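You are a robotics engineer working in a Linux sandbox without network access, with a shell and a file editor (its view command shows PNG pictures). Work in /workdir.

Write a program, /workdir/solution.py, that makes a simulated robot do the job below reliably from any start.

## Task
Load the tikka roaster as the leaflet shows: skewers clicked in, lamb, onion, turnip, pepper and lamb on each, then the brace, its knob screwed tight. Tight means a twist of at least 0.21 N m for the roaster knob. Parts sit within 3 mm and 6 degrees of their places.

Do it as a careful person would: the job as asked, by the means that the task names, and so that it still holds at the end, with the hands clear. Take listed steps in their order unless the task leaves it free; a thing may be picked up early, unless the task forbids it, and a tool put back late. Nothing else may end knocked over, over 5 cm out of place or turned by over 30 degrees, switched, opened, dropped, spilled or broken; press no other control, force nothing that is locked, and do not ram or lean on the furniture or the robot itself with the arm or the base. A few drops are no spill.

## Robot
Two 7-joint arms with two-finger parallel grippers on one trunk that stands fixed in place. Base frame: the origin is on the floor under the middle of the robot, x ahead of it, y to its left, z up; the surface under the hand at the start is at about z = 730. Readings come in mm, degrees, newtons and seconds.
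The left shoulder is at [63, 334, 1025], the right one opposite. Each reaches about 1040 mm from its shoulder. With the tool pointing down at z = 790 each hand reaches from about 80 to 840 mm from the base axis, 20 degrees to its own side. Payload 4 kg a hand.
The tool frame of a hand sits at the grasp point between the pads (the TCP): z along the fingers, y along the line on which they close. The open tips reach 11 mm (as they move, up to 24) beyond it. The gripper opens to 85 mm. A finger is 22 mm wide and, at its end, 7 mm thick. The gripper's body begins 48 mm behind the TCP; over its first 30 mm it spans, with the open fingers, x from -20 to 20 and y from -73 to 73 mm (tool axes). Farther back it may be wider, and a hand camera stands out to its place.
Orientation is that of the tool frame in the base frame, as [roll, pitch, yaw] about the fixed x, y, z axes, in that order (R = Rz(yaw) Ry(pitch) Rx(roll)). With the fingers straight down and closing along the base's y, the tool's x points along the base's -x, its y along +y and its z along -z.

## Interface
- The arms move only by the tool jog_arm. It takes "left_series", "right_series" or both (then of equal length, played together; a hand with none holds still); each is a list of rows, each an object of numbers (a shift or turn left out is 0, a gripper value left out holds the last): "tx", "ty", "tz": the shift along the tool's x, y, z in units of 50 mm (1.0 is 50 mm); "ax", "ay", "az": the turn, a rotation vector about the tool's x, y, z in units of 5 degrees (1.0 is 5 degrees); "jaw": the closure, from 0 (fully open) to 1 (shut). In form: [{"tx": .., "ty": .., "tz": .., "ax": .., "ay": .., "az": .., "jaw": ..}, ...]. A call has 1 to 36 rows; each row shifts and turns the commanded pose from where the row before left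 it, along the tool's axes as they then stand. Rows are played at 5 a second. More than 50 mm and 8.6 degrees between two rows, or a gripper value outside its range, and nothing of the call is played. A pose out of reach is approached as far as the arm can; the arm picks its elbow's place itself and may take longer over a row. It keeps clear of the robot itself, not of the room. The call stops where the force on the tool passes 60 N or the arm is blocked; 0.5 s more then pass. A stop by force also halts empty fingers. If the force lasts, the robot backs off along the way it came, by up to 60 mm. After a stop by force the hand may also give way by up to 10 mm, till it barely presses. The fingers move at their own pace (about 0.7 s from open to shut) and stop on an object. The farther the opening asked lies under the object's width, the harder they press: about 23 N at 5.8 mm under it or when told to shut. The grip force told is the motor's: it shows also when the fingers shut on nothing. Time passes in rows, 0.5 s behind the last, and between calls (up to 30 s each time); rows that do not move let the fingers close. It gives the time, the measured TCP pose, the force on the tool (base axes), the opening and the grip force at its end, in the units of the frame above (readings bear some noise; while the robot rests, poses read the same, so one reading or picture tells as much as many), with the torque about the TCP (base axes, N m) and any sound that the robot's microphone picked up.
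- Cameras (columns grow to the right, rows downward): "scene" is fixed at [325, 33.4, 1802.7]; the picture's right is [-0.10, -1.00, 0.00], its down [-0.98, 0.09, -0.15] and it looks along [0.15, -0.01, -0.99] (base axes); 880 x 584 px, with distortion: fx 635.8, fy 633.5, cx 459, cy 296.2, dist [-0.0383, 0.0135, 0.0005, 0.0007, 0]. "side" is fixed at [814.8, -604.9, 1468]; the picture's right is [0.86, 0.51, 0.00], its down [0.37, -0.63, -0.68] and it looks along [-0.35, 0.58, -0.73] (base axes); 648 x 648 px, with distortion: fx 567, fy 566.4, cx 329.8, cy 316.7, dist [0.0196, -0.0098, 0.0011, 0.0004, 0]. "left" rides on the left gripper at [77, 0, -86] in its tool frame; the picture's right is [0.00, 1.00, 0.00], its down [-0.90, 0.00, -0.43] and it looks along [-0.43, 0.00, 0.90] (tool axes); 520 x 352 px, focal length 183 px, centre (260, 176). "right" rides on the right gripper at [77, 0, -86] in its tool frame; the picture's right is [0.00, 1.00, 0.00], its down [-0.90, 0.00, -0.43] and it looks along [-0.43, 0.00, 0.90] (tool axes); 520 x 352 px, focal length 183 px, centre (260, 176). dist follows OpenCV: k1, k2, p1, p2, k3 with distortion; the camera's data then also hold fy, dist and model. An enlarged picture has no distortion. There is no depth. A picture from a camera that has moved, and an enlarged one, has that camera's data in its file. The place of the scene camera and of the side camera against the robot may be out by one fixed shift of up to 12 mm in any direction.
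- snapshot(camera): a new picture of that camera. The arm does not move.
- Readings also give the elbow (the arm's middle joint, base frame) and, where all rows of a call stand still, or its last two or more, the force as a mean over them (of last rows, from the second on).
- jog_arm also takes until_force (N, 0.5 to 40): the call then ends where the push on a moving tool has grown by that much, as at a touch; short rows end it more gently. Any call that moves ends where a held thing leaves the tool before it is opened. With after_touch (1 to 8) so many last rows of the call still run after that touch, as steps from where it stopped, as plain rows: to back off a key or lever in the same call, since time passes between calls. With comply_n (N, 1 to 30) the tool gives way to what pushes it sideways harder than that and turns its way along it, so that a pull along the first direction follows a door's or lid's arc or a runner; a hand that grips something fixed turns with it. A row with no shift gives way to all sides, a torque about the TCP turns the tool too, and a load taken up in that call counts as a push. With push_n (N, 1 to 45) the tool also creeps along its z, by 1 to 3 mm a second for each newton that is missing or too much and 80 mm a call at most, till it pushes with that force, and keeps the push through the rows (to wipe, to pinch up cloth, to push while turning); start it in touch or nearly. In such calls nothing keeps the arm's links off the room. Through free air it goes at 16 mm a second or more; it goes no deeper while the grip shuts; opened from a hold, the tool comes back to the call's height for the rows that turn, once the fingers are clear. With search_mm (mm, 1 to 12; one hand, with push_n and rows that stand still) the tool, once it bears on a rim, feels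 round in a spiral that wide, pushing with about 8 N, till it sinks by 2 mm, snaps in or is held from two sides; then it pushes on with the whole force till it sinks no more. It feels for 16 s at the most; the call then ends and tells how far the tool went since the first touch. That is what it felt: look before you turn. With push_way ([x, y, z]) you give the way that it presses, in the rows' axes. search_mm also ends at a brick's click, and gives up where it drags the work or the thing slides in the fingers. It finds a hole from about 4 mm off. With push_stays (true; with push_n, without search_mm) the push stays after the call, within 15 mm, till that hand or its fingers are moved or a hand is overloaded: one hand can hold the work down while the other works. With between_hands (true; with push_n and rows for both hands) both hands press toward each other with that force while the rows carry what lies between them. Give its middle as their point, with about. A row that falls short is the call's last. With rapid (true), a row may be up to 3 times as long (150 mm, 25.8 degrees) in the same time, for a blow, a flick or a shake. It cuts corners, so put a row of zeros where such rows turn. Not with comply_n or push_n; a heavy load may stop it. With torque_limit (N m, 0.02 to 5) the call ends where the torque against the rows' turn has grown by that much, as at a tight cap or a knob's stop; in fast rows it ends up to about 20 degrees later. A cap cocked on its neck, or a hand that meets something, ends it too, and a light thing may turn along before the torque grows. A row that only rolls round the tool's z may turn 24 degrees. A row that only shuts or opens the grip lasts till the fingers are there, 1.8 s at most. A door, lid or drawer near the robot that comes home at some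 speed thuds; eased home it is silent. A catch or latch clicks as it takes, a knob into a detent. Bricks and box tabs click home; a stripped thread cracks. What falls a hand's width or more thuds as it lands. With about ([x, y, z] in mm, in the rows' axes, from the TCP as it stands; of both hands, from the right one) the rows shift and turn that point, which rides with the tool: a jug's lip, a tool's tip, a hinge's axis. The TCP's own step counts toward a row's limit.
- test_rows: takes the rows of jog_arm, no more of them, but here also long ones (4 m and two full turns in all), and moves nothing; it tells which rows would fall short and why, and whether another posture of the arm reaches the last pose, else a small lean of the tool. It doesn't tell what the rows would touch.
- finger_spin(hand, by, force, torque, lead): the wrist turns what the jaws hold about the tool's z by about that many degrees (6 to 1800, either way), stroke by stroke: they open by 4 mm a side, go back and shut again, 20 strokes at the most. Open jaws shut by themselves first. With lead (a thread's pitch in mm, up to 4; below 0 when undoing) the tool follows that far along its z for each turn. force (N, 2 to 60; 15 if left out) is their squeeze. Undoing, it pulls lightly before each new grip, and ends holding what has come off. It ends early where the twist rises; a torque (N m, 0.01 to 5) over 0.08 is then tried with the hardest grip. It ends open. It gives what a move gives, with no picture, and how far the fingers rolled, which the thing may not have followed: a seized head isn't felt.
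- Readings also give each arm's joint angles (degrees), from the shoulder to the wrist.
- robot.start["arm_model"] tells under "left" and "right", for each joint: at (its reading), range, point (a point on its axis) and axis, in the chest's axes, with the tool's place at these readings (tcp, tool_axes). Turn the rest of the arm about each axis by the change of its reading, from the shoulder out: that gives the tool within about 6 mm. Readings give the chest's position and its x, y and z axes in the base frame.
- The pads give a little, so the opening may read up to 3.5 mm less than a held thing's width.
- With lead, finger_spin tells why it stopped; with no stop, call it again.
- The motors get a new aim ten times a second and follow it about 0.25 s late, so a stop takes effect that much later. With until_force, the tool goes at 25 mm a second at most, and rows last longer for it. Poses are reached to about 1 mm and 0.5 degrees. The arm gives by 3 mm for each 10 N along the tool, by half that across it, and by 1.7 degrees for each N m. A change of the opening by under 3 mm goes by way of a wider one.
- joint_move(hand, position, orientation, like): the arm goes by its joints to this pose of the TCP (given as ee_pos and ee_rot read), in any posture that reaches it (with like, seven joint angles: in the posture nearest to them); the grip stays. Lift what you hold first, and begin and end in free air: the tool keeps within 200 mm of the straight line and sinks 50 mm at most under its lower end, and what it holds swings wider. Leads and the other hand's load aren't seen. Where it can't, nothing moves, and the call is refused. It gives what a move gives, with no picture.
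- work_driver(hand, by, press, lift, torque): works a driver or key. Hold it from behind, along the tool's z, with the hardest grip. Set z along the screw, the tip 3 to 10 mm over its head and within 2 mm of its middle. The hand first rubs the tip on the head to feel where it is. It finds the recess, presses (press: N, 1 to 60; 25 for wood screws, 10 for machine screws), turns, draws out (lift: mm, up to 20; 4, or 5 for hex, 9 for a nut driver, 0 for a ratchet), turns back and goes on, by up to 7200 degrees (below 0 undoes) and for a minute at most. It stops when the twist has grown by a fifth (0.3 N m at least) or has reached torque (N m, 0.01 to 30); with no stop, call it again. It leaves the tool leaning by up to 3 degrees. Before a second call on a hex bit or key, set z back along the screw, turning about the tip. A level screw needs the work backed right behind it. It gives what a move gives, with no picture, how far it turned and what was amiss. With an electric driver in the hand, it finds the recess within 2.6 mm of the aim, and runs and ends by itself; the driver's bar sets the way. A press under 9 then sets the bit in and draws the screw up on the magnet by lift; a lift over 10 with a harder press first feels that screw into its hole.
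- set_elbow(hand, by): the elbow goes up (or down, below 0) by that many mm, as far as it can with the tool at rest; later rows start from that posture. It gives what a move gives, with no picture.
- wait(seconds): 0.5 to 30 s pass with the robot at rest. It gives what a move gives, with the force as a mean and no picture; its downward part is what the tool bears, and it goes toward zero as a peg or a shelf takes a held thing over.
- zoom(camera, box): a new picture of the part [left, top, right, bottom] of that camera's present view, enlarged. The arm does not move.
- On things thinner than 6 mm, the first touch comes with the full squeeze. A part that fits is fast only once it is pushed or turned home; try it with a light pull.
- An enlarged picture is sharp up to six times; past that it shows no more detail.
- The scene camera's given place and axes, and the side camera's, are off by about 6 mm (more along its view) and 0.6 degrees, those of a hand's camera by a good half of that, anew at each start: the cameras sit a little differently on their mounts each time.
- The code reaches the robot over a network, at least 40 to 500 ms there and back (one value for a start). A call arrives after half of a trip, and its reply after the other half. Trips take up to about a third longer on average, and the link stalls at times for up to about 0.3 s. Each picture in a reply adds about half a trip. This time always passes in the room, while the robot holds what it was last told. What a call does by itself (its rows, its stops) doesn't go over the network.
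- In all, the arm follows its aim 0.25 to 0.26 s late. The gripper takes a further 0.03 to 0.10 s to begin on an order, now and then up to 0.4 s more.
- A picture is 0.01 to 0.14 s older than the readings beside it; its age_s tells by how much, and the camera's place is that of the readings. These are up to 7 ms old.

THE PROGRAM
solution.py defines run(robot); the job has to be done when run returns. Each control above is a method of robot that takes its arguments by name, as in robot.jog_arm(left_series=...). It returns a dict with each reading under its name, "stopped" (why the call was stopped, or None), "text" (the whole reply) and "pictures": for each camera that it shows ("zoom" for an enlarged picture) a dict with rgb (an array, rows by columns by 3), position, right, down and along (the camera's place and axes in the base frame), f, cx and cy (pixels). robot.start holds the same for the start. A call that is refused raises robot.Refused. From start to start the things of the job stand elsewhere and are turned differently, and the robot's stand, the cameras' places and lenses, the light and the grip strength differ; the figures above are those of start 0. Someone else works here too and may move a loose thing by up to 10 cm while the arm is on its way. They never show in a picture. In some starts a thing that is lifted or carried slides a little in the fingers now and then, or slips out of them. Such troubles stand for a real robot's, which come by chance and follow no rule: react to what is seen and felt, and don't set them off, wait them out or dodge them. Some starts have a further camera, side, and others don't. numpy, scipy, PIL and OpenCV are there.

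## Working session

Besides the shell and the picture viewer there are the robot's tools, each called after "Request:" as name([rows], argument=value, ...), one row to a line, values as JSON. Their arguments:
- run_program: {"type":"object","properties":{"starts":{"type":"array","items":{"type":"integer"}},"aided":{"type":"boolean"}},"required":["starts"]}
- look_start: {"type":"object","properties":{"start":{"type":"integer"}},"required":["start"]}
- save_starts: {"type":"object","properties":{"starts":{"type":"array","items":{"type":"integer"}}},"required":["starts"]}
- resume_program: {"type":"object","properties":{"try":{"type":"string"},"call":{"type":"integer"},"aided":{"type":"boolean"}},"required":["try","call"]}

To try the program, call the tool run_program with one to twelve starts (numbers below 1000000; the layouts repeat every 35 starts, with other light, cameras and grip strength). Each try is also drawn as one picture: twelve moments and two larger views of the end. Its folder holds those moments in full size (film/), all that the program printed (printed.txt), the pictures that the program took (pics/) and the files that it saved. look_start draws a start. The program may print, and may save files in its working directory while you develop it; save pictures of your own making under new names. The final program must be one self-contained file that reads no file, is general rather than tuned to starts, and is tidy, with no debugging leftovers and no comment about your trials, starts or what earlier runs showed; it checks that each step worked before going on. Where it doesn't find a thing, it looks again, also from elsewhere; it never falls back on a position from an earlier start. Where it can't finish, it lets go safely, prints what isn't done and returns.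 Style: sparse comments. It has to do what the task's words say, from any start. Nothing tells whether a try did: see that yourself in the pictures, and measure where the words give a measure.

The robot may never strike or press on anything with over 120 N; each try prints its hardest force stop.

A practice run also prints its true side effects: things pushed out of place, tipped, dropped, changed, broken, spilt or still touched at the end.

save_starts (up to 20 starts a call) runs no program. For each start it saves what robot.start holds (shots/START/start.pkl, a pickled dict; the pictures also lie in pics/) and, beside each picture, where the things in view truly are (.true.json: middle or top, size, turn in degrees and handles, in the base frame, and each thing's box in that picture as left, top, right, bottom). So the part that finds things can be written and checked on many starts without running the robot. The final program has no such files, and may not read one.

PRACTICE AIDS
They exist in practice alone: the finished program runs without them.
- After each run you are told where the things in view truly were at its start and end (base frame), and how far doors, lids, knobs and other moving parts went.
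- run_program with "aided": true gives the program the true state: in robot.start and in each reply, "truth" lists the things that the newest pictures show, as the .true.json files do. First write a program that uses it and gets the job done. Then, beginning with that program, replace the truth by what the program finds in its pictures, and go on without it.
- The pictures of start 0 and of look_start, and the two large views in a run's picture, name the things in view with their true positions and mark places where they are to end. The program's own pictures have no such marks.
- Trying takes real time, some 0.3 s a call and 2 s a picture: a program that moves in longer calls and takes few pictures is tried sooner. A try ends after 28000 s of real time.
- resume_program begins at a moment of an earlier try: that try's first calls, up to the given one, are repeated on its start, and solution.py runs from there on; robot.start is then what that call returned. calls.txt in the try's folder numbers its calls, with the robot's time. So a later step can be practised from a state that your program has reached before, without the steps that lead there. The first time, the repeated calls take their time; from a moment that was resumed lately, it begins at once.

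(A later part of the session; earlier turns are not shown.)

```bash
cd /workdir && cat src/c_things.py src/d_parts.py
```

```text
COUNTER, COUNTER_REACH = np.array([590.0, 110.0, TABLE]), (380, 520)
THIRDS = spin(2, np.array([0, 120, 240]))
ALL_ROUND = spin(2, np.arange(0, 360, 15))
SOCKETS = THIRDS @ np.array([56.0, 0, 0])
DISH, RIM, BOSS, COLLAR, SHOULDER, STUD, ROD = 4.5, 22.0, 19.2, 32.6, 152.0, 170.0, 133.5
LEAFLET = np.array([[0, 210, 0], [0, -210, 0], [0, -210, 297], [0, 210, 297]]) @ spin(1, 30).T
STAND = np.array([[25, 78, 0], [-25, 78, 0], [-25, -78, 0], [25, -78, 0]], float)


def coloured(name, log):
    red, yellow, green, light = hues(log)
    return {"lamb": lambda: (red > 0.33) & (yellow > -0.15) & (np.abs(yellow - 0.8 * red + 0.38) > 0.085),
            "onion": lambda: (green < -0.1) & (yellow < np.minimum(0.16 - 0.45 * red, 0.04)) & (light > -1.1),
            "turnip": lambda: (green > 0.075) & (np.abs(red) < 0.115) & (light > -0.95),
            "pepper": lambda: red < -0.25,
            "wood": lambda: (np.abs(red - 0.2) < 0.1) & (green > 0.05) & (yellow > 0.22),
            "board": lambda: coloured("wood", log) | (red > 0.4) & (np.abs(yellow - 0.8 * red + 0.38) < 0.085),
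            "black": lambda: (light < -0.65) & (np.abs(red) < 0.2) & (np.abs(yellow) < 0.2),
            "bare": lambda: (np.abs(green) < 0.075) & (np.abs(red) < 0.12) & (light > -1.05)}[name]()


def views_of(shots, points, steepest=10.0):
    """The colours of the points in each picture, but for those seen at too flat an angle."""
    views = np.array([shot.colours(points) for shot in shots])
    for view, shot in zip(views, shots):
        ray = shot.eye - points
        view[norm(ray[..., :2], axis=-1) > steepest * ray[..., 2]] = np.nan
    return views


def showing(shots, point, steepest=1.3):
    return [shot for shot in shots if np.isfinite(views_of([shot], point[None], steepest)).all()]


def colour_share(name, shots, points, steepest=10.0):
    """For each point, the share of the pictures that show this colour there; NaN where none shows it."""
    views = views_of(shots, points, steepest)
    seen = np.isfinite(views[..., 0]).sum(0)
    return coloured(name, views).sum(0) / np.where(seen, seen, np.nan)


def balls(points, radius):
    points = np.reshape(points, (-1, 3))
    return np.c_[points, np.full(len(points), radius)]


def column(foot, top, radius, spacing=5):
    return balls(np.linspace(foot, top, int(norm(top - foot) / spacing) + 2), radius)


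PUCK = np.vstack([balls(circle(z * UP, radius, 24)[:, :3], 6) for z in (-10, -17) for radius in (9, 18, 27)])


def placed_balls(T, body):
    return np.c_[apply(T, body[:, :3]), body[:, 3]]


def nudged(pose, x, pivot=np.zeros(3)):
    return pose @ frame(pivot + x[:3], rotation(x[3:])) @ frame(-pivot)


def find_wall(shots):
    points = grid(COUNTER + [0, 470, 0], (350, 200), 2)
    return match_flat(shots, line([-300, 0, 0], [300, 0, 0], 150), points, np.arange(-4, 4.1, 0.25))[0]


def find_leaflet(shots):
    points = grid(COUNTER + [220, -60, 6], (130, 400), 2)
    foot = match_flat(shots, line(*LEAFLET[:2], 100), points, np.arange(-6, 6.1, 0.5))[0][0]
    poses = foot @ frame(grid(np.zeros(3), (15, 200), 3).reshape(-1, 3))
    scores = edge_score(shots, polygon(LEAFLET, 12), poses, 2.5)
    return poses[scores.argmax()], scores.max()


def find_stand(shots, centre, reach):
    points = grid(centre + 18 * UP, reach, 2)
    wood = spread_over(colour_share("wood", shots, points), disc(16))
    return match_flat(shots, polygon(STAND, 3), points, np.arange(0, 180, 3), np.minimum(wood, 0.25) - 0.25)[0]


def seen_from(pose, shot):
    """Where the eye is in the frame of a pose."""
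    return (shot.eye - pose[:3, 3]) @ pose[:3, :3]


class Part:
    """Something to be fitted. Its z points up once it is in place.
    A hold is a handle, a turn of the hand and a cost; tilts and margins (of the opening) map to costs.
    In the fingers it may slide across z, sink along it or pivot; nudges are the offsets tried in fitting it."""

    turns, handle, focus = ALL_ROUND, np.zeros(3), np.zeros(3)
    firm, thin, clearance, off_centre, leeway, vagueness = True, False, 1.5, 0, 12, 0
    slides, sinks, pivots, play, clear = [0], [0], [0], 1.5, 0.45

    def __init__(self, pose, doubt=0.0):
        self.pose, self.doubt = pose, doubt
        self.floors, self.bumps = [TABLE], np.zeros((0, 4))
        self.gripped = self.held = self.origin = self.lay = None

    @property
    def holds(self):
        return [(self.handle, np.eye(3), 0)]

    @property
    def middle(self):
        return apply(self.pose, self.focus[None])[0]

    @property
    def at(self):
        return self.pose[:3, 3]

    @property
    def hulls(self):
        return box_corners(self.box[None])

    def beside(self, other):
        return norm((self.middle - other.middle)[:2]) < 24

    def fit(self, shots, spread, reaches):
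        """Moves the pose onto the pictures' edges; returns the share of the outline that lies on them."""
        def model(x, shot):
            pose = nudged(self.pose, x, self.handle)
            return placed(pose, self.outline(seen_from(pose, shot)))

        x, quality = fit_outline(shots, model, np.zeros(6), spread, reaches)
        self.pose = nudged(self.pose, x, self.handle)
        return quality

    def shows(self, shot):
        """Whether the picture shows the part at its pose."""
        return type(self)(self.pose).fit([shot], [1, 1, 1, 0.5, 0.5, 0.5], [2, 1.5]) > 0.35

    def best_of(self, shots, poses, slack):
        poses = poses.reshape(-1, 4, 4)
        scores = sum(edge_score([shot], self.outline(seen_from(self.pose, shot)), poses, slack) for shot in shots)
        self.pose = poses[scores.argmax()]

    def span(self, held):
        """The width between the fingers."""
        return self.width

    def follow(self, shot):
        """Finds how a part sits in the hand; only a clear picture counts, and only a slide by more than its play."""
        self.pose = start = shot.tool @ self.gripped
        closing = self.gripped[1, :3]
        pivoted = start @ frame(self.handle, rotation(np.outer(self.pivots, closing))) @ frame(-self.handle)
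        slid = np.outer(self.slides, np.cross(closing, UP))[:, None] - np.outer(self.sinks, UP)
        self.best_of([shot], pivoted[:, None, None] @ frame(slid), 0.6)
        if self.fit([shot], self.looseness, [2, 1.5, 1.2]) > self.clear:
            self.held = inverse(shot.tool) @ self.pose if norm((self.pose - start)[:3, 3]) > self.play else self.gripped
        self.pose = shot.tool @ self.held


class Skewer(Part):
    kind, width, radius, handle = "skewer", 4.8, 90, 98 * UP
    tilts, margins = {4: 0.15, 12: 0, 20: 0.1, 30: 0.6, 65: 1.5}, {15: 0}
    pivots, looseness = np.arange(-14, 14, 0.25), [0.5, 0.3, 1.5, 0.3, 1, 0.01]
    play, clear, leeway, nudges = 4.0, 0.55, 42, [0, 0, 0, 2.5, -2.5, 5, -5]
    box = np.array([[-10, -10, -26], [10, 10, ROD]])
    hulls = box_corners(np.array([[[-11, -11, -15], [11, 11, 1]], [[-3, -3, 0], [3, 3, ROD]]]))
    body = np.vstack([column(0 * UP, (ROD - 2.5) * UP, 2.5), balls(-7 * UP, 11)])

    @staticmethod
    def rod(foot, top, eye):
        return np.vstack([flanks(foot, top - 13 * UP, [2.5], 14, eye),
                          flanks(top - 11 * UP, top - 2 * UP, [2.3, 1.0], 3, eye)])

    def outline(self, eye):
        return np.vstack([circle(-1 * UP, 10, 36), self.rod(8 * UP, ROD * UP, eye)])

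    @classmethod
    def search(cls, scene, shots, centre, reach):
        stand, score = find_stand(shots, centre, reach)
        if score < 0.5:
            return []
        scene.stand = stand
        holes = stand @ frame(np.outer([-50, 0, 50], [0, 1, 0]) + 13.7 * UP)
        wood = [np.nan_to_num(colour_share("wood", shots, grid(hole[:3, 3], 5, 1)), nan=1).mean() for hole in holes]
        return [cls(hole) for hole, share in zip(holes, wood) if share < 0.5]

    def locate(self, scene, shots):
        self.pose = frame(self.at)
        self.best_of(shots, shifted(self.pose, grid(np.zeros(3), 7, 1)), 1.5)
        self.best_of(shots, frame(self.at, rotation(grid(np.zeros(3), 5, 0.4).reshape(-1, 3))), 1.0)
        quality = self.fit(shots, [3, 3, 0.3, 1.5, 1.5, 0.01], [3, 2, 1.5, 1])
        self.origin = self.pose
        return quality > 0.35 and self.shows(shots[-1])


def brace_plan():
    end, hole = SOCKETS[0], [1, 1, 1, -1, -1, -1, 1]
    arm = np.vstack([line([45, 6, 0], [17, 6, 0], 10), line([17, -6, 0], [45, -6, 0], 10), circle(end, 4, 10) * hole,
                     np.delete(circle(end, 11, 24), range(10, 15), 0), circle(np.zeros(3), 16, 36)[3:10]])
    return np.vstack([circle(np.zeros(3), 4.5, 12) * hole] + [placed(frame(R=R @ spin(2, 180)), arm) for R in THIRDS])


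class Brace(Part):
    kind, width, radius, handle, thin = "brace", 11.8, 75, np.array([-31.0, 0, -2]), True
    turns, tilts, margins = THIRDS, {0: 0.15, 12: 0, 24: 0.3, 40: 1}, {14: 0}
    slides, pivots, play, looseness = np.arange(-7, 8), np.arange(-16, 17, 2), 0.3, [2, 0.7, 1, 1, 3, 2]
    nudges = [0, 0, 0, 1.2, -1.2, 0, 2.5, -2.5]
    plan, box = brace_plan(), np.array([[-67, -67, -4], [67, 67, 0]])
    hulls = apply(frame(R=THIRDS)[:, None], box_corners(np.array([[[-68, -12, -4], [14, 12, 0]]])))[:, 0]
    body = np.vstack([column(-4 * UP, -1.1 * end - 4 * UP, 6) for end in SOCKETS])

    def outline(self, eye):
        return silhouette(self.plan, 4, eye)

    @classmethod
    def search(cls, scene, shots, centre, reach):
        points = grid(centre + 22.4 * UP, reach, 2)
        puck = spread_over(colour_share("wood", shots, points), disc(15))
        pose, score = match_flat(shots, cls.plan, points, np.arange(0, 120, 4), np.minimum(2 * puck, 0.5) - 0.5)[0]
        return [cls(pose)] if score > 0.4 and scene.puck is None else []

    def locate(self, scene, shots):
        turned = self.pose @ frame(R=spin(2, np.arange(-6, 7, 3)))
        self.best_of(shots, shifted(turned[:, None, None], grid(np.zeros(3), 6, 1.5)), 1.5)
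        quality = self.fit(shots, [4, 4, 2, 0.3, 0.3, 3], [3, 2, 1.5, 1])
        self.floors = [self.at[2] - 4 - self.clearance]
        return quality > 0.35 and self.shows(shots[-1])


class Fallen:
    """A steel part that may lie anyhow: flat turns it level, and its anchors may each be at another height."""

    thin, vagueness, play, clear, pivots = True, 7, 0.5, 0.5, np.arange(-16, 16, 0.5)

    @classmethod
    def match(cls, shot, shots, points, turns):
        """Matches the outline flat in one picture, then sets it at the heights on which all pictures agree."""
        model = placed(cls.flat, cls(cls.flat).outline(900 * cls.flat[2, :3]))
        for pose, score in match_flat([shot], model, points, turns)[:2]:
            views = [view for view in shots if np.isfinite(view.colours(apply(pose, model[:, :3]))).mean() > 0.5]
            if score > 0.3 and len(views) > 1:
                part = cls(pose @ cls.flat)
                anchors = shot.on_level(shot.project(apply(part.pose, cls.anchors)), pose[2, 3] + cls.rises[..., None])
                part.best_of(views, rigid(cls.anchors, anchors), 1.5)
                part.doubt = 1.5 * (1 - part.fit(views, cls.freedom, [3, 2, 1.5]))
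                part.doubt += np.nanmean(colour_share("board", views, apply(part.pose, cls.steel)))
                yield part

    @classmethod
    def search(cls, scene, shots, centre, reach):
        found = []
        for shot, level in product(shots, cls.levels):
            points = grid(centre + level * UP, reach, 2)
            rows, columns = np.nonzero(np.isfinite(views_of([shot], points, 1.3)[0, ..., 0]))
            if len(rows) > 3000:
                found += cls.match(shot, shots, points[min(rows):max(rows), min(columns):max(columns)], cls.headings)
        distinct = []
        for part in sorted(found, key=lambda part: part.doubt):
            if part.doubt < 0.9 and part.middle[2] > TABLE - 8 and not any(part.beside(other) for other in distinct):
                distinct.append(part)
        return distinct

    def locate(self, scene, shots):
        level = self.pose @ inverse(self.flat)
        turns = bearing(level[:3, 0]) + np.arange(-14, 15, 1)
        found = [part for part in self.match(shots[-1], shots, grid(level[:3, 3], 100, 1.25), turns) if part.beside(self)]
        if found:
            self.pose = found[0].pose
        return self.fit(shots, self.freedom, [2, 1.5, 1]) > 0.35 and self.shows(shots[-1])


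class FallenSkewer(Fallen, Skewer):
    focus, radius, slides, sinks = 55 * UP, 100, np.arange(-8, 8.5), np.arange(-6, 13, 2)
    turns, tilts = spin(2, np.arange(0, 360, 10)), {-60: 2, -45: 1.5, 45: 0.3, 55: 0, 65: 0, 78: 0.5, 90: 1}
    holds = [(height * UP, np.eye(3), cost) for height, cost in ((45, 0), (30, 0.3), (70, 0.2), (95, 0.5), (115, 1))]
    flat, levels, headings = frame(R=spin(1, 90)) @ frame(-focus), [14], np.arange(0, 360, 2)
    anchors, freedom = np.array([[0, 0, 0], [0, 10, 0], [0, 0, ROD]]), [3, 3, 3, 3, 3, 0.01]
    steel = np.vstack([np.outer(np.arange(10, 120, 8), UP), circle(-7 * UP, 7, 16)[:, :3]])
    rises = np.array([(foot, foot, tip) for foot, tip in product(range(-4, 36, 2), range(-12, 70, 2))])

    def outline(self, eye):
        foot = [flanks(-12 * UP, -2 * UP, [10], 5, eye), flanks(-25 * UP, -17 * UP, [3], 3, eye)]
        for height, facing in ((0, 1), (-13.4, -1)):
            rim = circle(height * UP, 10, 16)
            foot.append(rim[1::2] if facing * (eye[2] - height) > 0.3 * norm(eye) else
                        circle(height * UP, 10, 16, R=spin(2, bearing(eye) - 79))[:8])
        return np.vstack([self.rod(8 * UP, ROD * UP, eye), *foot])


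class FallenBrace(Fallen, Brace):
    tilts = {-20: 1, **Brace.tilts}
    flat, levels, headings = np.eye(4), [12, STUD], np.arange(0, 120, 4)
    anchors, freedom, steel = SOCKETS, [3] * 6, np.vstack(-np.linspace(0.2, 0.8, 7)[:, None, None] * SOCKETS)
    rises = np.array(list(product(range(-16, 33, 4), repeat=3)))


class Knob(Part):
    """A fluted head on a hub; on a flat floor it stands on either end or on its rim."""

    kind, width, radius, handle, off_centre, vagueness = "knob", 31.4, 35, 3 * UP, 4.5, 2
    tilts = {0: 0, 12: 0, 25: 0.2, 40: 0.5, 52: 0.9, 65: 1.5, -52: 2.5, -125: 2, -135: 2, 145: 2.5, 90: 4, 180: 5}
    margins, nudges = {18: 0, 9: 0.5}, [0, 0, 0, 1.5, -1.5]
    slides, pivots, looseness = np.arange(-7, 7, 0.5), np.arange(-16, 17, 4), [2, 0.5, 2, 0.1, 3, 0.01]
    shape, box, body = [[15.2, -2, 10], [8.7, -10, -2]], np.array([[-16, -16, -10], [16, 16, 10]]), balls(0 * UP, 17)
    hulls = np.vstack([circle(z * UP, radius + 0.6, 24)[:, :3] for radius, *ends in shape for z in ends])[None]
    lies = np.array([spin(2, heading) @ spin(1, tilt) for tilt in range(0, 181, 18)
                     for heading in np.arange(0, 360, (10 if tilt == 90 else 18) / max(np.sin(np.radians(tilt)), 0.05))])

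    def outline(self, eye):
        bore = circle(-10 * UP, 4.3, 12, -1) * (1 if eye[2] < -0.4 * norm(eye) else np.nan)
        return np.vstack([turned(self.shape, eye), bore])

    @classmethod
    def search(cls, scene, shots, centre, reach):
        """Dark spots on the counter; failing those, spots in the dish with edges that run all ways."""
        points = grid(centre + 14 * UP, reach, 2)
        light = np.nanmean(views_of(shots, points, 1.3), (0, -1))
        light = np.where(np.isfinite(light), mean_over(light, disc(4), 0.1), np.nan)
        ring = [np.roll(light, at, (0, 1)) for at in circle(np.zeros(3), 14, 8)[:, :2].round().astype(int)]
        contrast = np.sort(np.nan_to_num(ring - light), 0)[3]
        dark = np.minimum(contrast, 1) * spread_over(colour_share("black", shots, points, 1.3), disc(7))
        dark[norm(points - scene.roaster.at, axis=-1) < 108] = 0

        dish, texture = grid(scene.roaster.at + 18 * UP, 100, 1), []
        for shot in shots:
            edges = np.where(coloured("black", views_of([shot], dish, 1)[0]), flat_edges(shot, dish), np.nan)
            strength, *direction = (spread_over(part, disc(14)) for part in (np.abs(edges), edges.real, edges.imag))
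            texture.append(np.where(np.isfinite(edges), strength - np.hypot(*direction), np.nan))
        texture = np.nansum(texture, 0) / np.maximum(np.isfinite(texture).sum(0), 2)
        texture[norm(dish - scene.roaster.at, axis=-1) > 86] = 0

        for spots in (peaks(dark, points, 0.4, 40), peaks(texture, dish, 0.3, 30)):
            knobs = [cls(frame(at)) for at, _ in spots[:3]]
            knobs = [knob for knob in knobs if knob.locate(scene, showing(shots, knob.at))]
            if knobs:
                break
        return knobs

    def likeness(self, shots, poses, slack):
        """Rates poses that are turned alike by the silhouette and, where that faces the eye, by the dark bore."""
        scores = []
        for shot in shots:
            eye = seen_from(poses[len(poses) // 2], shot)
            rim = turned(self.shape, eye)
            light = shot.colours(apply(poses, np.vstack([-10 * UP, circle(-10 * UP, 6.6, 8)[:, :3]]))).mean(-1)
            bore = np.nan_to_num(np.tanh((np.sort(light[:, 1:])[:, 1] - light[:, 0]) / 0.2) - 0.3)
            scores.append(edge_score([shot], rim[np.isfinite(rim[:, 0])], poses, slack)
                          + 0.3 * (eye[2] < -0.4 * norm(eye)) * bore)
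        return np.mean(scores, 0)

    def locate(self, scene, shots):
        if not shots:
            return False
        in_dish = scene.roaster.holds(self.at)
        board = np.nanmean(colour_share("board", shots, circle(np.r_[self.at[:2], BOARD], 26, 36)[:, :3]))
        self.floors = [TABLE + DISH] if in_dish else [TABLE] * int(not board > 0.7) + [BOARD] * int(board > 0.3)
        spots = (grid(self.at * [1, 1, 0], 10, 2)[..., None, :] + np.outer(self.floors, UP)).reshape(-1, 3)
        found = []
        for R in self.lies:
            if in_dish or lean(R).round() % 90 == 0:
                poses = frame(spots - (self.hulls @ R[2]).min() * UP, R)
                poses = shifted(poses[self.likeness(shots, poses, 1.2).argmax()], grid(0 * UP, 1.5, 0.75).reshape(-1, 3))
                scores = self.likeness(shots, poses, 0.5) + 0.04 * (lean(R) < 1)
                found.append((scores.max(), poses[scores.argmax()]))
        score, self.pose = max(found, key=lambda pair: pair[0])
        quality = self.fit(shots, [2, 2, 1] + [8 if in_dish else 0.01] * 2 + [0.01], [2, 1.5])
        self.doubt = 1 - min(score, quality)
        return score > 0.55 and quality > 0.4 and self.shows(shots[-1])

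    def shows(self, shot):
        return np.nanmean(colour_share("black", [shot], grid(self.at, 7, 1))) > 0.7


class Piece(Part):
    """Food: a box with round corners and edges, pierced along z."""

    firm, radius, off_centre, margins = False, 45, 6, {16: 0, 8: 0.5}
    turns = np.array([spin(0, flip) @ spin(2, turn) for flip in (0, 180) for turn in range(0, 360, 90)])
    tilts = {-30: 1.8, -15: 1.2, 0: 0.3, 12: 0.1, 22: 0, 30: 0, 40: 0.2, 50: 0.5, 60: 0.8, 70: 1.1, 90: 1.5}
    holds = [(np.zeros(3), spin(2, skew), (skew != 0) * (1.5 + abs(skew) / 60)) for skew in (0, -15, 15, -30, 30, 45)]
    holds.append((np.zeros(3), spin(0, 90), 1))
    slides, looseness, nudges = np.arange(-9, 9, 0.5), [1, 1, 0.5, 2, 2, 3], [0, 0, 2.5, -2.5]

    def __init__(self, pose, doubt=0.0):
        super().__init__(pose, doubt)
        half = np.array([self.width + 2, self.width + 2, self.height]) / 2
        self.box = np.array([-half, half])
        self.body = balls(grid(np.zeros(3), half[0] - half[2], half[0] - half[2]), half[2])

    @classmethod
    def search(cls, scene, shots, centre, reach):
        points = grid(centre + 14 * UP, reach, 2)
        share = colour_share(cls.kind, shots, points, 1.3)
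        found = []
        for at, score in peaks(mean_over(share, disc(8)) - mean_over(share, disc(17, 13)), points, 0.3, 30):
            piece = cls(frame(at))
            miss = piece.measure(showing(shots, at))
            piece.pose[:3, 3], piece.doubt = at, 1 - score + miss / 4
            if piece.doubt < 1.4:
                piece.settle(scene, shots)
                found.append(piece)
        return found

    def own(self, view, away):
        return coloured(self.kind, view)

    def signs(self, shot):
        """The planes from the eye that graze the piece, as normals, and the ray to its hole if one shows."""
        scale, uv = shot.scale(self.at), shot.project(self.at)
        cells = grid(np.zeros(3), 40, 0.5)[..., :2]
        view = sample(shot.log, uv + cells * scale)
        away = norm(cells, axis=-1)
        mask = (spread_over(self.own(view, away) & (away < 34), disc(5)) > 0.45).astype(np.uint8)
        labels = cv2.connectedComponents(mask)[1]
        votes = np.bincount(labels[(away < 15) & (mask > 0)], minlength=2)
        if votes.max() < 400:
            return np.zeros((0, 3)), None
        hull = cv2.convexHull(np.argwhere(np.isin(labels, np.flatnonzero(votes > 150)))[:, ::-1].astype(np.int32))
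        corners = hull[:, 0, ::-1]
        outward = spin(2, np.arange(0, 360, 12))[:, :2, 0]
        extreme = corners[(corners @ outward.T).argmax(0)]
        at = uv + (cells[tuple(extreme.T)] + 0.25 * outward) * scale
        clear = np.isfinite(sample(shot.log, at + 2.5 * scale * outward)[:, 0])
        normals = unit(np.cross(shot.rays(at + outward[:, ::-1] * [-1, 1]), shot.rays(at)))

        inside = cv2.fillConvexPoly(np.zeros(mask.shape, np.uint8), hull, 1)
        light = np.where(inside, view[..., 1 if self.kind == "pepper" else 0], np.nan)
        dark = mean_over(light, disc(15, 10), 0.1) - spread_over(light, disc(6))
        dark[spread_over(inside, disc(13)) < 0.93] = 0
        peak = np.unravel_index(dark.argmax(), dark.shape)
        return normals[clear], shot.rays(uv + cells[peak] * scale) if dark[peak] > 0.25 else None

    def extent(self, directions):
        """How far the piece reaches in these directions of its own frame."""
        half_width, half_height, corners = self.shape
        across = half_width * norm(directions[..., :2], corners, axis=-1)
        return (across ** 1.25 + np.abs(half_height * directions[..., 2]) ** 1.25) ** 0.8

    def span(self, held):
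        return self.width + 2 * (self.extent(held[..., 1, :3]) - self.shape[0])

    def outline(self, eye):
        toward = unit(eye)
        around = rotation(np.outer(np.linspace(0, 360, 49), toward)) @ unit(np.cross(toward, [0.3, 1, 0]))
        normals = unit(around + np.outer(self.extent(around), toward) / norm(eye))[:, None]
        rim = (self.extent(normals + 0.02 * np.eye(3)) - self.extent(normals - 0.02 * np.eye(3))) / 0.04
        length = np.r_[0, np.cumsum(norm(np.cross(np.diff(rim, axis=0), toward), axis=1))]
        rim = np.transpose([np.interp(np.linspace(0, length[-1], 49), length, values) for values in rim.T])
        edge = outline((rim[1:] + rim[:-1]) / 2, unit(np.diff(rim, axis=0)))
        return np.vstack([edge, circle((self.height / 2 - 2.5) * UP, 3.6, 12)])

    def measure(self, shots):
        """Fits the pose to the outlines and the hole; returns how far the outlines miss it, in mm."""
        signs = [(shot.eye, *self.signs(shot)) for shot in shots]
        signs = [sign for sign in signs if len(sign[1]) >= 12]
        if not signs:
            return np.inf
        normals = np.vstack([planes for _, planes, _ in signs])
        offsets = np.concatenate([planes @ eye for eye, planes, _ in signs])

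        def misses(R, centre):
            found = [centre @ normals.T + self.extent(normals @ R) - offsets]
            for eye, _, hole in signs:
                facing = (R[..., 2] * unit(eye - centre)).sum(-1, keepdims=True)
                if hole is None:
                    found += [6 * over(np.abs(facing), 0.5)] * 2
                else:
                    mouth = np.sign(facing) * np.clip((np.sqrt(over(1, facing ** 2)) - 0.08) / 0.22, 0, 1)
                    found += [np.cross(hole, centre + mouth * (self.height / 2 - 2) * R[..., 2] - eye)] * 2
            return np.concatenate(found, -1)

        turns = np.concatenate([spin(2, heading) @ spin(1, tilt) @ spin(2, np.arange(0, 90, 10) - heading)
                                for tilt in range(0, 91, 15) for heading in range(0, 360, 15)])
        weak, usual = np.diag([0.01, 0.01, 0.3]), np.r_[self.at[:2], TABLE + 14]
        centres = (offsets - self.extent(normals @ turns)) @ normals + usual @ weak
        centres = centres @ inverse(normals.T @ normals + weak)
        best = np.log1p(misses(turns, centres) ** 2).sum(-1).argmin()
        fit = least_squares(lambda x: np.r_[misses(rotation(x[3:]) @ turns[best], x[:3]), (x[:3] - usual) / [40, 40, 14]],
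                            np.r_[centres[best], 0, 0, 0], loss="cauchy", f_scale=0.8, x_scale=[1, 1, 1, 4, 4, 4])
        R = rotation(fit.x[3:]) @ turns[best]
        self.pose = frame(fit.x[:3], R if R[2, 2] > 0 else R @ spin(0, 180))
        return np.percentile(np.abs(fit.fun[:len(normals)]), 75)

    def settle(self, scene, shots):
        """Sets the piece square on what it lies on, unless it leans on something."""
        foot = np.r_[self.at[:2], BOARD - 4]
        ring = np.vstack([circle(foot, radius, 48)[:, :3] for radius in (29, 34)])
        other = max(1 - np.nanmean(colour_share(self.kind, shots, ring)), 0.1)
        bare, board = (np.nanmean(colour_share(name, shots, ring)) / other for name in ("bare", "board"))
        even = max(bare, board) > 0.95
        nearest = np.abs(self.pose[2, :3]).argmax()
        upward = self.pose[:3, nearest] * np.sign(self.pose[2, nearest])
        askew = np.degrees(np.arccos(min(upward[2], 1)))
        level = self.at[2] - (self.height if nearest == 2 else self.width + 1) / 2
        floor = BOARD if (board > bare if even else level > BOARD - 4 and board > 0.15) else TABLE
        self.floors = [TABLE, BOARD]
        if scene.roaster.holds(self.at):
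            floor, even, self.floors = TABLE + DISH, False, [TABLE + DISH]
        if even or askew < 17 and abs(level - floor) < 4.5 or askew < 25 and floor == BOARD and level > BOARD - 0.5:
            R = rotation(askew * unit(np.cross(upward, UP))) @ self.pose[:3, :3]
            self.pose = frame(self.at + (floor - level) * UP, R)
            self.floors = [other for other in self.floors if other >= floor]

    def shows(self, shot):
        ring = np.vstack([circle((self.height / 2 - 1) * UP, radius, 24)[:, :3] for radius in (13, 15)])
        return np.nanmean(colour_share(self.kind, [shot], apply(self.pose, ring))) > 0.45

    def locate(self, scene, shots):
        seen = self.at
        for shot in shots:
            scene.mask(shot)
        if len(self.signs(shots[-1])[0]) < 12 or self.measure(shots) > 1.5 or norm(self.at - seen) > 30:
            return False
        self.settle(scene, shots)
        if not scene.roaster.holds(self.at):
            self.bumps = surroundings(shots, self)
        return True


class Lamb(Piece):
    kind, width, height, shape, pinch = "lamb", 33.0, 26.0, (16.8, 13.4, 1.49), 4.5

    def own(self, view, away):
        """Its sheen can have the red board's colour, which counts only where no board is near."""
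        if coloured("board", view)[away > 28].mean() > 0.02:
            return coloured("lamb", view)
        return view[..., 0] - view[..., 1] > 0.32


class Onion(Piece):
    kind, width, height, shape, pinch = "onion", 34.0, 16.0, (17.4, 8.3, 1.27), 2.9


class Turnip(Piece):
    kind, width, height, shape, pinch = "turnip", 30.3, 21.0, (15.6, 10.8, 1.22), 3.0


class Pepper(Piece):
    kind, width, height, shape, pinch = "pepper", 35.0, 15.0, (17.7, 7.8, 1.33), 3.8


FOODS = [Lamb, Onion, Turnip, Pepper]
LAYERS = [*FOODS, Lamb]
FALLEN = {Skewer: FallenSkewer, Brace: FallenBrace}


def surroundings(shots, piece):
    """Balls for the boards and for whatever else stands round a piece, from their colours."""
    points = grid(np.r_[piece.at[:2], BOARD - 3], 90, 2)
    bare, board = (colour_share(name, shots, points) for name in ("bare", "board"))
    food = spread_over(sum(colour_share(kind.kind, shots, points) for kind in FOODS) > 0.6, disc(5)) > 0.6
    free = (spread_over(food, disc(4)) > 0.02) | np.isnan(bare)
    core = (spread_over((board > 0) | free, disc(7)) > 0.93) & (spread_over(board > 0, disc(7)) > 0.3)
    flat = spread_over(core, disc(8)) > 0.01
    other = spread_over((bare == 0) & ~flat & ~free, disc(1.5)) > 0.85
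    near = (norm(points - piece.at, axis=-1) < 75) & (np.indices(flat.shape) % 2 == 0).all(0)
    return np.vstack([balls(points[near & flat & (board > 0.6)], 3)]
                     + [balls(points[near & other] + height * UP, 3) for height in (3, 15, 27)])
```

```bash
cd /workdir && cat src/e_scene.py src/f_arm.py
```

```text
class Roaster:
    """The dish with its post; stacks holds None for an empty socket, else the pieces on that skewer."""

    def __init__(self):
        self.pose, self.stacks, self.knob = None, [None] * 3, None
        self.braced = self.tight = False

    @property
    def at(self):
        return self.pose[:3, 3]

    def holds(self, point):
        return norm((point - self.at)[:2]) < 88

    def top(self, slot):
        return COLLAR + sum(piece.height for piece in self.stacks[slot])

    def lacking(self):
        """The kinds of the parts still to be fitted, in their order."""
        kinds = [Skewer] * self.stacks.count(None)
        kinds += [kind for layer, kind in enumerate(LAYERS) for stack in self.stacks if len(stack or []) <= layer]
        return kinds + [Brace] * (not self.braced) + [Knob] * (not self.tight)

    def add(self, part, seat):
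        slot = norm(SOCKETS - seat[:3, 3], axis=1).argmin()
        if isinstance(part, Skewer):
            self.stacks[slot] = []
        elif isinstance(part, Piece):
            self.stacks[slot].append(part)
        elif isinstance(part, Brace):
            self.braced = True
        else:
            self.knob = part

    def fittings(self, eye):
        """The outline of what shows how the roaster is turned."""
        if self.braced:
            return silhouette(placed(self.brace_seats()[0], Brace.plan), 4, eye)
        lines = []
        for slot, socket in enumerate(SOCKETS):
            if self.stacks[slot] is None:
                lines += [circle(socket + BOSS * UP, 4.4, 12, 1), circle(socket + BOSS * UP, 8.85, 16, -1)]
            else:
                lines.append(Skewer.rod(socket + (self.top(slot) + 8) * UP, socket + (COLLAR + ROD) * UP, eye))
            if self.stacks[slot] == []:
                lines.append(circle(socket + (COLLAR - 1) * UP, 10, 20))
        return np.vstack(lines)

    def outline(self, eye):
        lines = [circle(RIM * UP, 96, 72, 1), circle(RIM * UP, 92, 48, 1), circle(STUD * UP, 3, 16),
                 flanks((SHOULDER + 5) * UP, (STUD - 3) * UP, [4], 4, eye), self.fittings(eye)]
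        if not self.braced:
            lines += [circle(SHOULDER * UP, 7, 20), flanks(100 * UP, (SHOULDER - 4) * UP, [7.3], 12, eye)]
        return np.vstack(lines)

    def hulls(self):
        """What stands up from the dish, as convex bodies."""
        posts = [(np.zeros(3), 8, 12, STUD)]
        for slot, stack in enumerate(self.stacks):
            if stack is not None:
                posts += [(SOCKETS[slot], 3, COLLAR, COLLAR + ROD), (SOCKETS[slot], 11, DISH, COLLAR)]
            if stack:
                posts.append((SOCKETS[slot], 22, COLLAR, self.top(slot)))
        hulls = [np.vstack([circle(at + z * UP, radius, 8)[:, :3] for z in heights]) for at, radius, *heights in posts]
        if self.braced:
            hulls += list(apply(self.brace_seats()[0], Brace.hulls))
        return [apply(self.pose, hull) for hull in hulls]

    def body(self):
        parts = [balls(circle(z * UP, 93, 100)[:, :3], 3) for z in (8, RIM - 3)]
        parts += [column(12 * UP, (SHOULDER - 5) * UP, 7.3), column(SHOULDER * UP, (STUD - 4) * UP, 4),
                  balls(SOCKETS + 10 * UP, 10)]
        for slot, socket in enumerate(SOCKETS):
            if self.stacks[slot] is not None:
                parts.append(placed_balls(frame(socket + COLLAR * UP), Skewer.body))
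            if self.stacks[slot]:
                parts += [column(edge + (COLLAR + 8) * UP, edge + (self.top(slot) - 8) * UP, 8, 8)
                          for edge in circle(socket, 12, 8)[:, :3]]
        if self.braced:
            parts.append(placed_balls(self.brace_seats()[0], Brace.body))
        return placed_balls(self.pose, np.vstack(parts))

    def fit(self, shots, reaches, rim_only=False):
        def moved(x):
            return self.pose @ frame([x[0], x[1], 0], spin(2, x[2]))

        def model(x, shot):
            return placed(moved(x), self.outline(seen_from(moved(x), shot))[:72 if rim_only else None])

        x, quality = fit_outline(shots, model, np.zeros(3), [6, 6, 3], reaches)
        self.pose = moved(x)
        return quality

    def refit(self, shot, reaches):
        """Corrects the pose by a picture; returns False, and leaves it, unless that shows the roaster close to it."""
        before = self.pose
        if self.fit([shot], reaches) > 0.35 and norm((self.pose - before)[:3, 3]) < 5:
            return True
        self.pose = before
        return False

    def find(self, shots):
        """Looks for the black dish anywhere on the counter."""
        points = grid(COUNTER + RIM * UP, COUNTER_REACH, 4)
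        black = colour_share("black", shots, points)
        found = peaks(mean_over(black, disc(23, 18)) - mean_over(black, disc(29, 26)), points, 0.45, 150)
        if found:
            self.pose = frame(found[0][0] - RIM * UP, np.eye(3) if self.pose is None else self.pose[:3, :3])
            self.fit(shots, [10, 6, 3], rim_only=True)
        return bool(found)

    def find_turn(self, shots, slack, margin=0.0):
        """Turns the roaster to where its fittings show, if they show there better by a margin; returns whether."""
        poses = self.pose @ frame(R=spin(2, np.arange(-60, 60, 0.5).reshape(8, 30)))
        scores = np.mean([[edge_score([shot], self.fittings(seen_from(some[15], shot)), some, slack) for some in poses]
                          for shot in shots], 0).ravel()
        better = scores.max() > scores[len(scores) // 2] + margin
        if better:
            self.pose = poses.reshape(-1, 4, 4)[scores.argmax()]
        return better

    def calibrate(self, camera, shots):
        """Fits the roaster's pose and the camera's mount together; returns whether they fit well."""
        def model(x, shot, count=None):
            camera.mount = nudged(MOUNT, x[4:])
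            self.pose = pose @ frame(x[:3], spin(2, x[3]))
            return placed(self.pose, self.outline(seen_from(self.pose, shot))[:count])

        pose = self.pose
        x = fit_outline(shots, lambda x, shot: model(x, shot, 72), np.zeros(10), [10, 10, 1, 0.1, 4, 4, 4, 0.4, 0.4, 0.4],
                        [12, 6, 3])[0]
        model(x, shots[0])
        self.find_turn(shots, 2)
        pose, x[:4] = self.pose, 0
        pose[2, 3] = TABLE
        x, quality = fit_outline(shots, model, x, [5, 5, 0.3, 3, 5, 5, 5, 1, 1, 1], [6, 4, 3, 2, 1, 0.8])
        model(x, shots[0])
        self.pose[2, 3] = TABLE
        camera.calibrated = quality > 0.5
        if not camera.calibrated:
            camera.mount = MOUNT
        return camera.calibrated

    @staticmethod
    def brace_seats():
        return frame((SHOULDER + 4) * UP, THIRDS @ spin(2, 180))

    def goal(self, part):
        """Where this part may go next."""
        if isinstance(part, Brace):
            return Goal(self, self.brace_seats(), STUD - SHOULDER, 5)
        if isinstance(part, Knob):
            return Goal(self, frame((STUD + 4) * UP, ALL_ROUND), 6, 0)
        layers = [-1 if stack is None else len(stack) for stack in self.stacks]
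        slots = np.flatnonzero(np.array(layers) == min(layers))
        if isinstance(part, Skewer):
            height, rise, slack = COLLAR, 13, 0
        else:
            height, rise = self.top(slots[0]) + part.height / 2, COLLAR + ROD - self.top(slots[0])
            slack = rise - 24
        seats = frame(SOCKETS[slots, None] + height * UP, ALL_ROUND).reshape(-1, 4, 4)
        return Goal(self, seats, rise, slack)


class Goal:
    """Seats in a base's frame. A part enters rise above its seat and may be let go slack above it."""

    def __init__(self, base, seats, rise, slack):
        self.base, self.seats, self.rise, self.slack = base, seats, rise, slack
        self.costs = np.zeros(len(seats))

    def shun(self, seat):
        self.costs += 2 * (norm(self.seats - seat, axis=(1, 2)) < 0.8)


class Scene:
    def __init__(self, wall):
        self.roaster, self.wall = Roaster(), wall
        self.parts, self.misses = [], []
        self.leaflet = self.stand = self.puck = self.bare = None

    def furniture(self):
        """The leaflet's wedge: its face and its two sides."""
        if self.leaflet is None:
            return np.zeros((0, 4))
        edges = np.linspace(LEAFLET[:2], LEAFLET[:1:-1], 26)
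        face = balls(np.linspace(edges[:, 0], edges[:, 1], 36), 5)
        sides = [column(top * [1, 1, 0], top, 5, 14) for top in edges[::2].reshape(-1, 3)]
        return placed_balls(self.leaflet, np.vstack([face, *sides]) * [1, 0.985, 1, 1] + [3, 0, -2, 0])

    def obstacles(self, skip=None):
        found = [self.furniture(), self.roaster.body()]
        found += [placed_balls(part.pose, part.body) for part in self.parts if part is not skip]
        if self.stand is not None:
            found.append(placed_balls(self.stand, balls(grid(-8 * UP, (18, 72), 9), 8)))
        pucks = [part.pose for part in self.parts if isinstance(part, Brace) and part is not skip]
        found += [placed_balls(pose, PUCK) for pose in (pucks if self.puck is None else [self.puck])]
        return np.vstack(found)

    def wall_gap(self, points):
        return (self.wall[:3, 3] - points) @ self.wall[:3, 1]

    def mask(self, shot, loaded=True):
        """Blanks out the leaflet's drawings and, if asked, what is loaded on the roaster."""
        shot.hide([apply(self.leaflet, LEAFLET), *(self.roaster.hulls() if loaded else [])])

    def find_roaster(self, shots):
        """Looks for the roaster afresh; returns whether it was found."""
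        roaster, before = self.roaster, self.roaster.pose
        for shot in shots:
            self.mask(shot, loaded=False)
        if roaster.find(shots):
            roaster.find_turn(shots, 2)
            if roaster.fit(shots, [4, 2.5, 1.5]) > 0.35:
                return True
        roaster.pose = before
        return False

    def missed(self, part):
        """The grips that went wrong on such a part in this place."""
        return [grip for other, grip in self.misses if type(other) is type(part) and other.beside(part)]

    def doubt(self, part):
        return part.doubt + 0.25 * len(self.missed(part))

    def search(self, kind, shots, centre=COUNTER, reach=COUNTER_REACH):
        centre = np.r_[centre[:2], TABLE]
        for shot in shots:
            self.mask(shot, loaded=kind is not Brace)
        found = kind.search(self, shots, centre, reach)
        sure = [part for part in found if not self.missed(part)]
        if kind in FALLEN and len(sure) < self.roaster.lacking().count(kind):
            for shot, part in product(shots, sure):
                shot.hide(apply(part.pose, part.hulls))
            fallen = FALLEN[kind].search(self, shots, centre, reach)
            found = fallen + [part for part in found if not any(part.beside(other) for other in fallen)]
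        return [part for part in found if self.wall_gap(part.middle) > 8]

    def resting_places(self, part):
        """Where a part can be put down: its stand, or bare places within easy reach; upright, on its side or as it lay."""
        if part.origin is not None:
            return [Goal(Part(part.origin), frame(R=part.turns), 30, 0)]
        points, bare = self.bare
        nearest = cKDTree(self.obstacles(part)[:, :2]).query(points[..., :2])[0]
        score = np.minimum(nearest, 110) - 0.15 * norm(points[..., :2] - [450, 30], axis=-1)
        score -= 400 * (1 - spread_over(bare, disc(10)))
        ways = [(np.eye(3), 100 * isinstance(part, Skewer)), (part.lay, 4)]
        if isinstance(part, (Piece, Knob)):
            ways += [(spin(0, 90) @ turn, 2) for turn in part.turns if turn[2, 2] > 0]
        seats = frame(R=np.concatenate([ALL_ROUND @ turn for turn, _ in ways])) @ frame(-part.focus)
        seats = shifted(seats, -np.outer(apply(seats, part.hulls.reshape(-1, 3))[..., 2].min(-1), UP))
        goals = []
        for spot, value in peaks(score, points, score.max() - 45, 110)[:3]:
            goals.append(Goal(Part(frame(spot)), seats, 20, 0))
            goals[-1].costs += np.repeat([cost for _, cost in ways], len(ALL_ROUND)) + (score.max() - value) / 30
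        return goals


AXES = ("tx", "ty", "tz", "ax", "ay", "az")
OPEN = 85.2


def turn_between(a, b):
    return Rotation.from_matrix(a[:3, :3].T @ b[:3, :3]).as_rotvec(degrees=True)


class Arm:
    def __init__(self, robot, readings, name):
        self.robot, self.readings, self.name = robot, readings, name
        self.side = 1 if name == "left" else -1
        self.kinematics = Kinematics(self.side, readings["chest position"])
        self.camera = Camera()
        self.rest = frame([350, 320 if name == "left" else -380, TABLE + 280], down(0, 0))
        self.parked = apply(self.rest, np.array([[0, 0, 0], [0, 0, -150], [0, 0, -310], [-150, 0, -370]]))
        self.load, self.way_out, self.heard = None, [], ""

    def call(self, control, **arguments):
        reply = getattr(self.robot, control)(**arguments)
        self.readings.update(reply)
        self.heard += " ".join(line for line in reply["text"].splitlines() if line.startswith("heard"))
        return reply

    def reading(self, name):
        return np.array(self.readings[f"{self.name}_{name}"], float)

    @property
    def tool(self):
        return frame(self.reading("ee_pos"), Rotation.from_euler("xyz", self.reading("ee_rot"), degrees=True).as_matrix())

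    @property
    def joints(self):
        return self.reading("joint angles")

    @property
    def opening(self):
        return float(self.reading("grip_width"))

    @property
    def squeeze(self):
        return float(self.reading("finger_force"))

    @property
    def holding(self):
        return self.squeeze > 1.8 and self.opening > 2

    @property
    def resting(self):
        return norm(self.tool - self.rest) < 15

    def play(self, rows, **options):
        """Plays rows; returns whether they ran to their end."""
        for first in range(0, len(rows), 36):
            stopped = self.call("jog_arm", **{self.name + "_series": rows[first:first + 36]}, **options)["stopped"]
            self.check_load()
            if stopped:
                return False
        return True

    def check_load(self):
        if self.load:
            self.load.pose = self.tool @ self.load.held
            if not self.holding:
                raise Setback(f"the {self.load.kind} left the fingers")

    def jog(self, *legs, opening=None, **options):
        """Moves in straight lines; each leg is a pose and the millimetres to a row. What could roll off goes slowly."""
        rows, at, most = [], self.tool, 20 if self.load and self.load.firm else 45
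        for target, step in legs:
            shift, turn = (target[:3, 3] - at[:3, 3]) @ at[:3, :3], turn_between(at, target)
            count = int(max(norm(shift) / min(step, most), norm(turn) / 7)) + 1
            for i in range(count):
                along = shift @ rotation(turn * i / count)
                rows.append(dict(zip(AXES, (np.r_[along / 50, turn / 5] / count).tolist())))
            at = target
        if opening is not None:
            rows[0]["jaw"] = 1 - opening / OPEN
        return self.play(rows + [{}], **options)

    def distance_to(self, target):
        return norm((self.tool - target)[:3, 3])

    def move(self, *legs, opening=None):
        target = legs[-1][0]
        arrived = self.jog(*legs, opening=opening)
        if arrived and self.distance_to(target) > 6:
            arrived = self.jog((target, 12))
        if not arrived or self.distance_to(target) > 12:
            raise Setback(f"the {self.name} hand didn't get where it was sent")

    def align(self, target):
        for _ in range(3):
            if self.distance_to(target) > 0.6 or norm(turn_between(self.tool, target)) > 0.6:
                self.move((target, 8))

    def swing(self, target, posture):
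        angles = Rotation.from_matrix(target[:3, :3]).as_euler("xyz", degrees=True)
        reply = self.call("joint_move", hand=self.name, position=target[:3, 3].tolist(),
                          orientation=angles.tolist(), like=posture.tolist())
        self.check_load()
        if reply["stopped"] or self.distance_to(target) > 12:
            raise Setback(f"the {self.name} arm was stopped on its way")
        self.play([{}])

    def glide(self, postures):
        """Follows the way that the joints would take through these postures, at a jog's pace."""
        way = [np.linspace(a, b, int(np.abs(b - a).max() / 10) + 2)[1:] for a, b in zip([self.joints, *postures], postures)]
        self.jog(*[(tool, 45) for tool in self.kinematics.forward(np.vstack(way))[2]])

    def set_opening(self, *widths):
        self.play([{"jaw": 1 - float(np.clip(width / OPEN, 0, 1))} for width in widths] + [{}])

    def grasp(self, part):
        """Shuts on a part; food is squeezed only as hard as it bears."""
        held = inverse(self.tool) @ part.pose
        span = part.span(held)
        least = min(span, part.width)
        if part.firm:
            self.set_opening(0)
        else:
            asked = span - part.pinch
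            self.set_opening(span + 3, asked)
            for _ in range(4):
                if 8 < self.squeeze < 21 or asked < least - 7:
                    break
                asked += -3.1 if self.squeeze < 2.5 else (self.squeeze - 14) / 5.5
                self.set_opening(asked)
        if self.squeeze < 5 or not least - 4 < self.opening < span + 5:
            raise Setback(f"the fingers missed the {part.kind}")
        held[1, 3] -= apply(held, part.handle[None])[0, 1]
        self.load, part.gripped, part.held = part, held, held

    def release(self, margin):
        opening, self.load = max(self.opening, self.load.width, 11) + margin, None
        self.set_opening(opening)

    def look(self, point=None, radius=None, box=None):
        """A picture of the hand's camera: all of it, a box, or what lies within a radius of a point."""
        if point is not None:
            q = apply(inverse(self.tool @ self.camera.mount), point[None])[0]
            half = np.clip(radius * FOCAL * norm(q) / q[2] ** 2, 29.5, PICTURE[1] / 2) * PICTURE / PICTURE[1]
            middle = np.clip(q[:2] / q[2] * FOCAL + PICTURE / 2, half, PICTURE - half)
            box = np.r_[middle - half, middle + half].round().astype(int).tolist()
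        if box is None:
            picture = self.call("snapshot", camera=self.name)["pictures"][self.name]
        else:
            picture = self.call("zoom", camera=self.name, box=box)["pictures"]["zoom"]
        return Shot(picture, self.camera, self.tool, self.opening)

    def look_past_load(self, *where):
        shot = self.look(*where)
        if self.load:
            shot.hide(apply(self.load.pose, self.load.hulls))
        return shot
```

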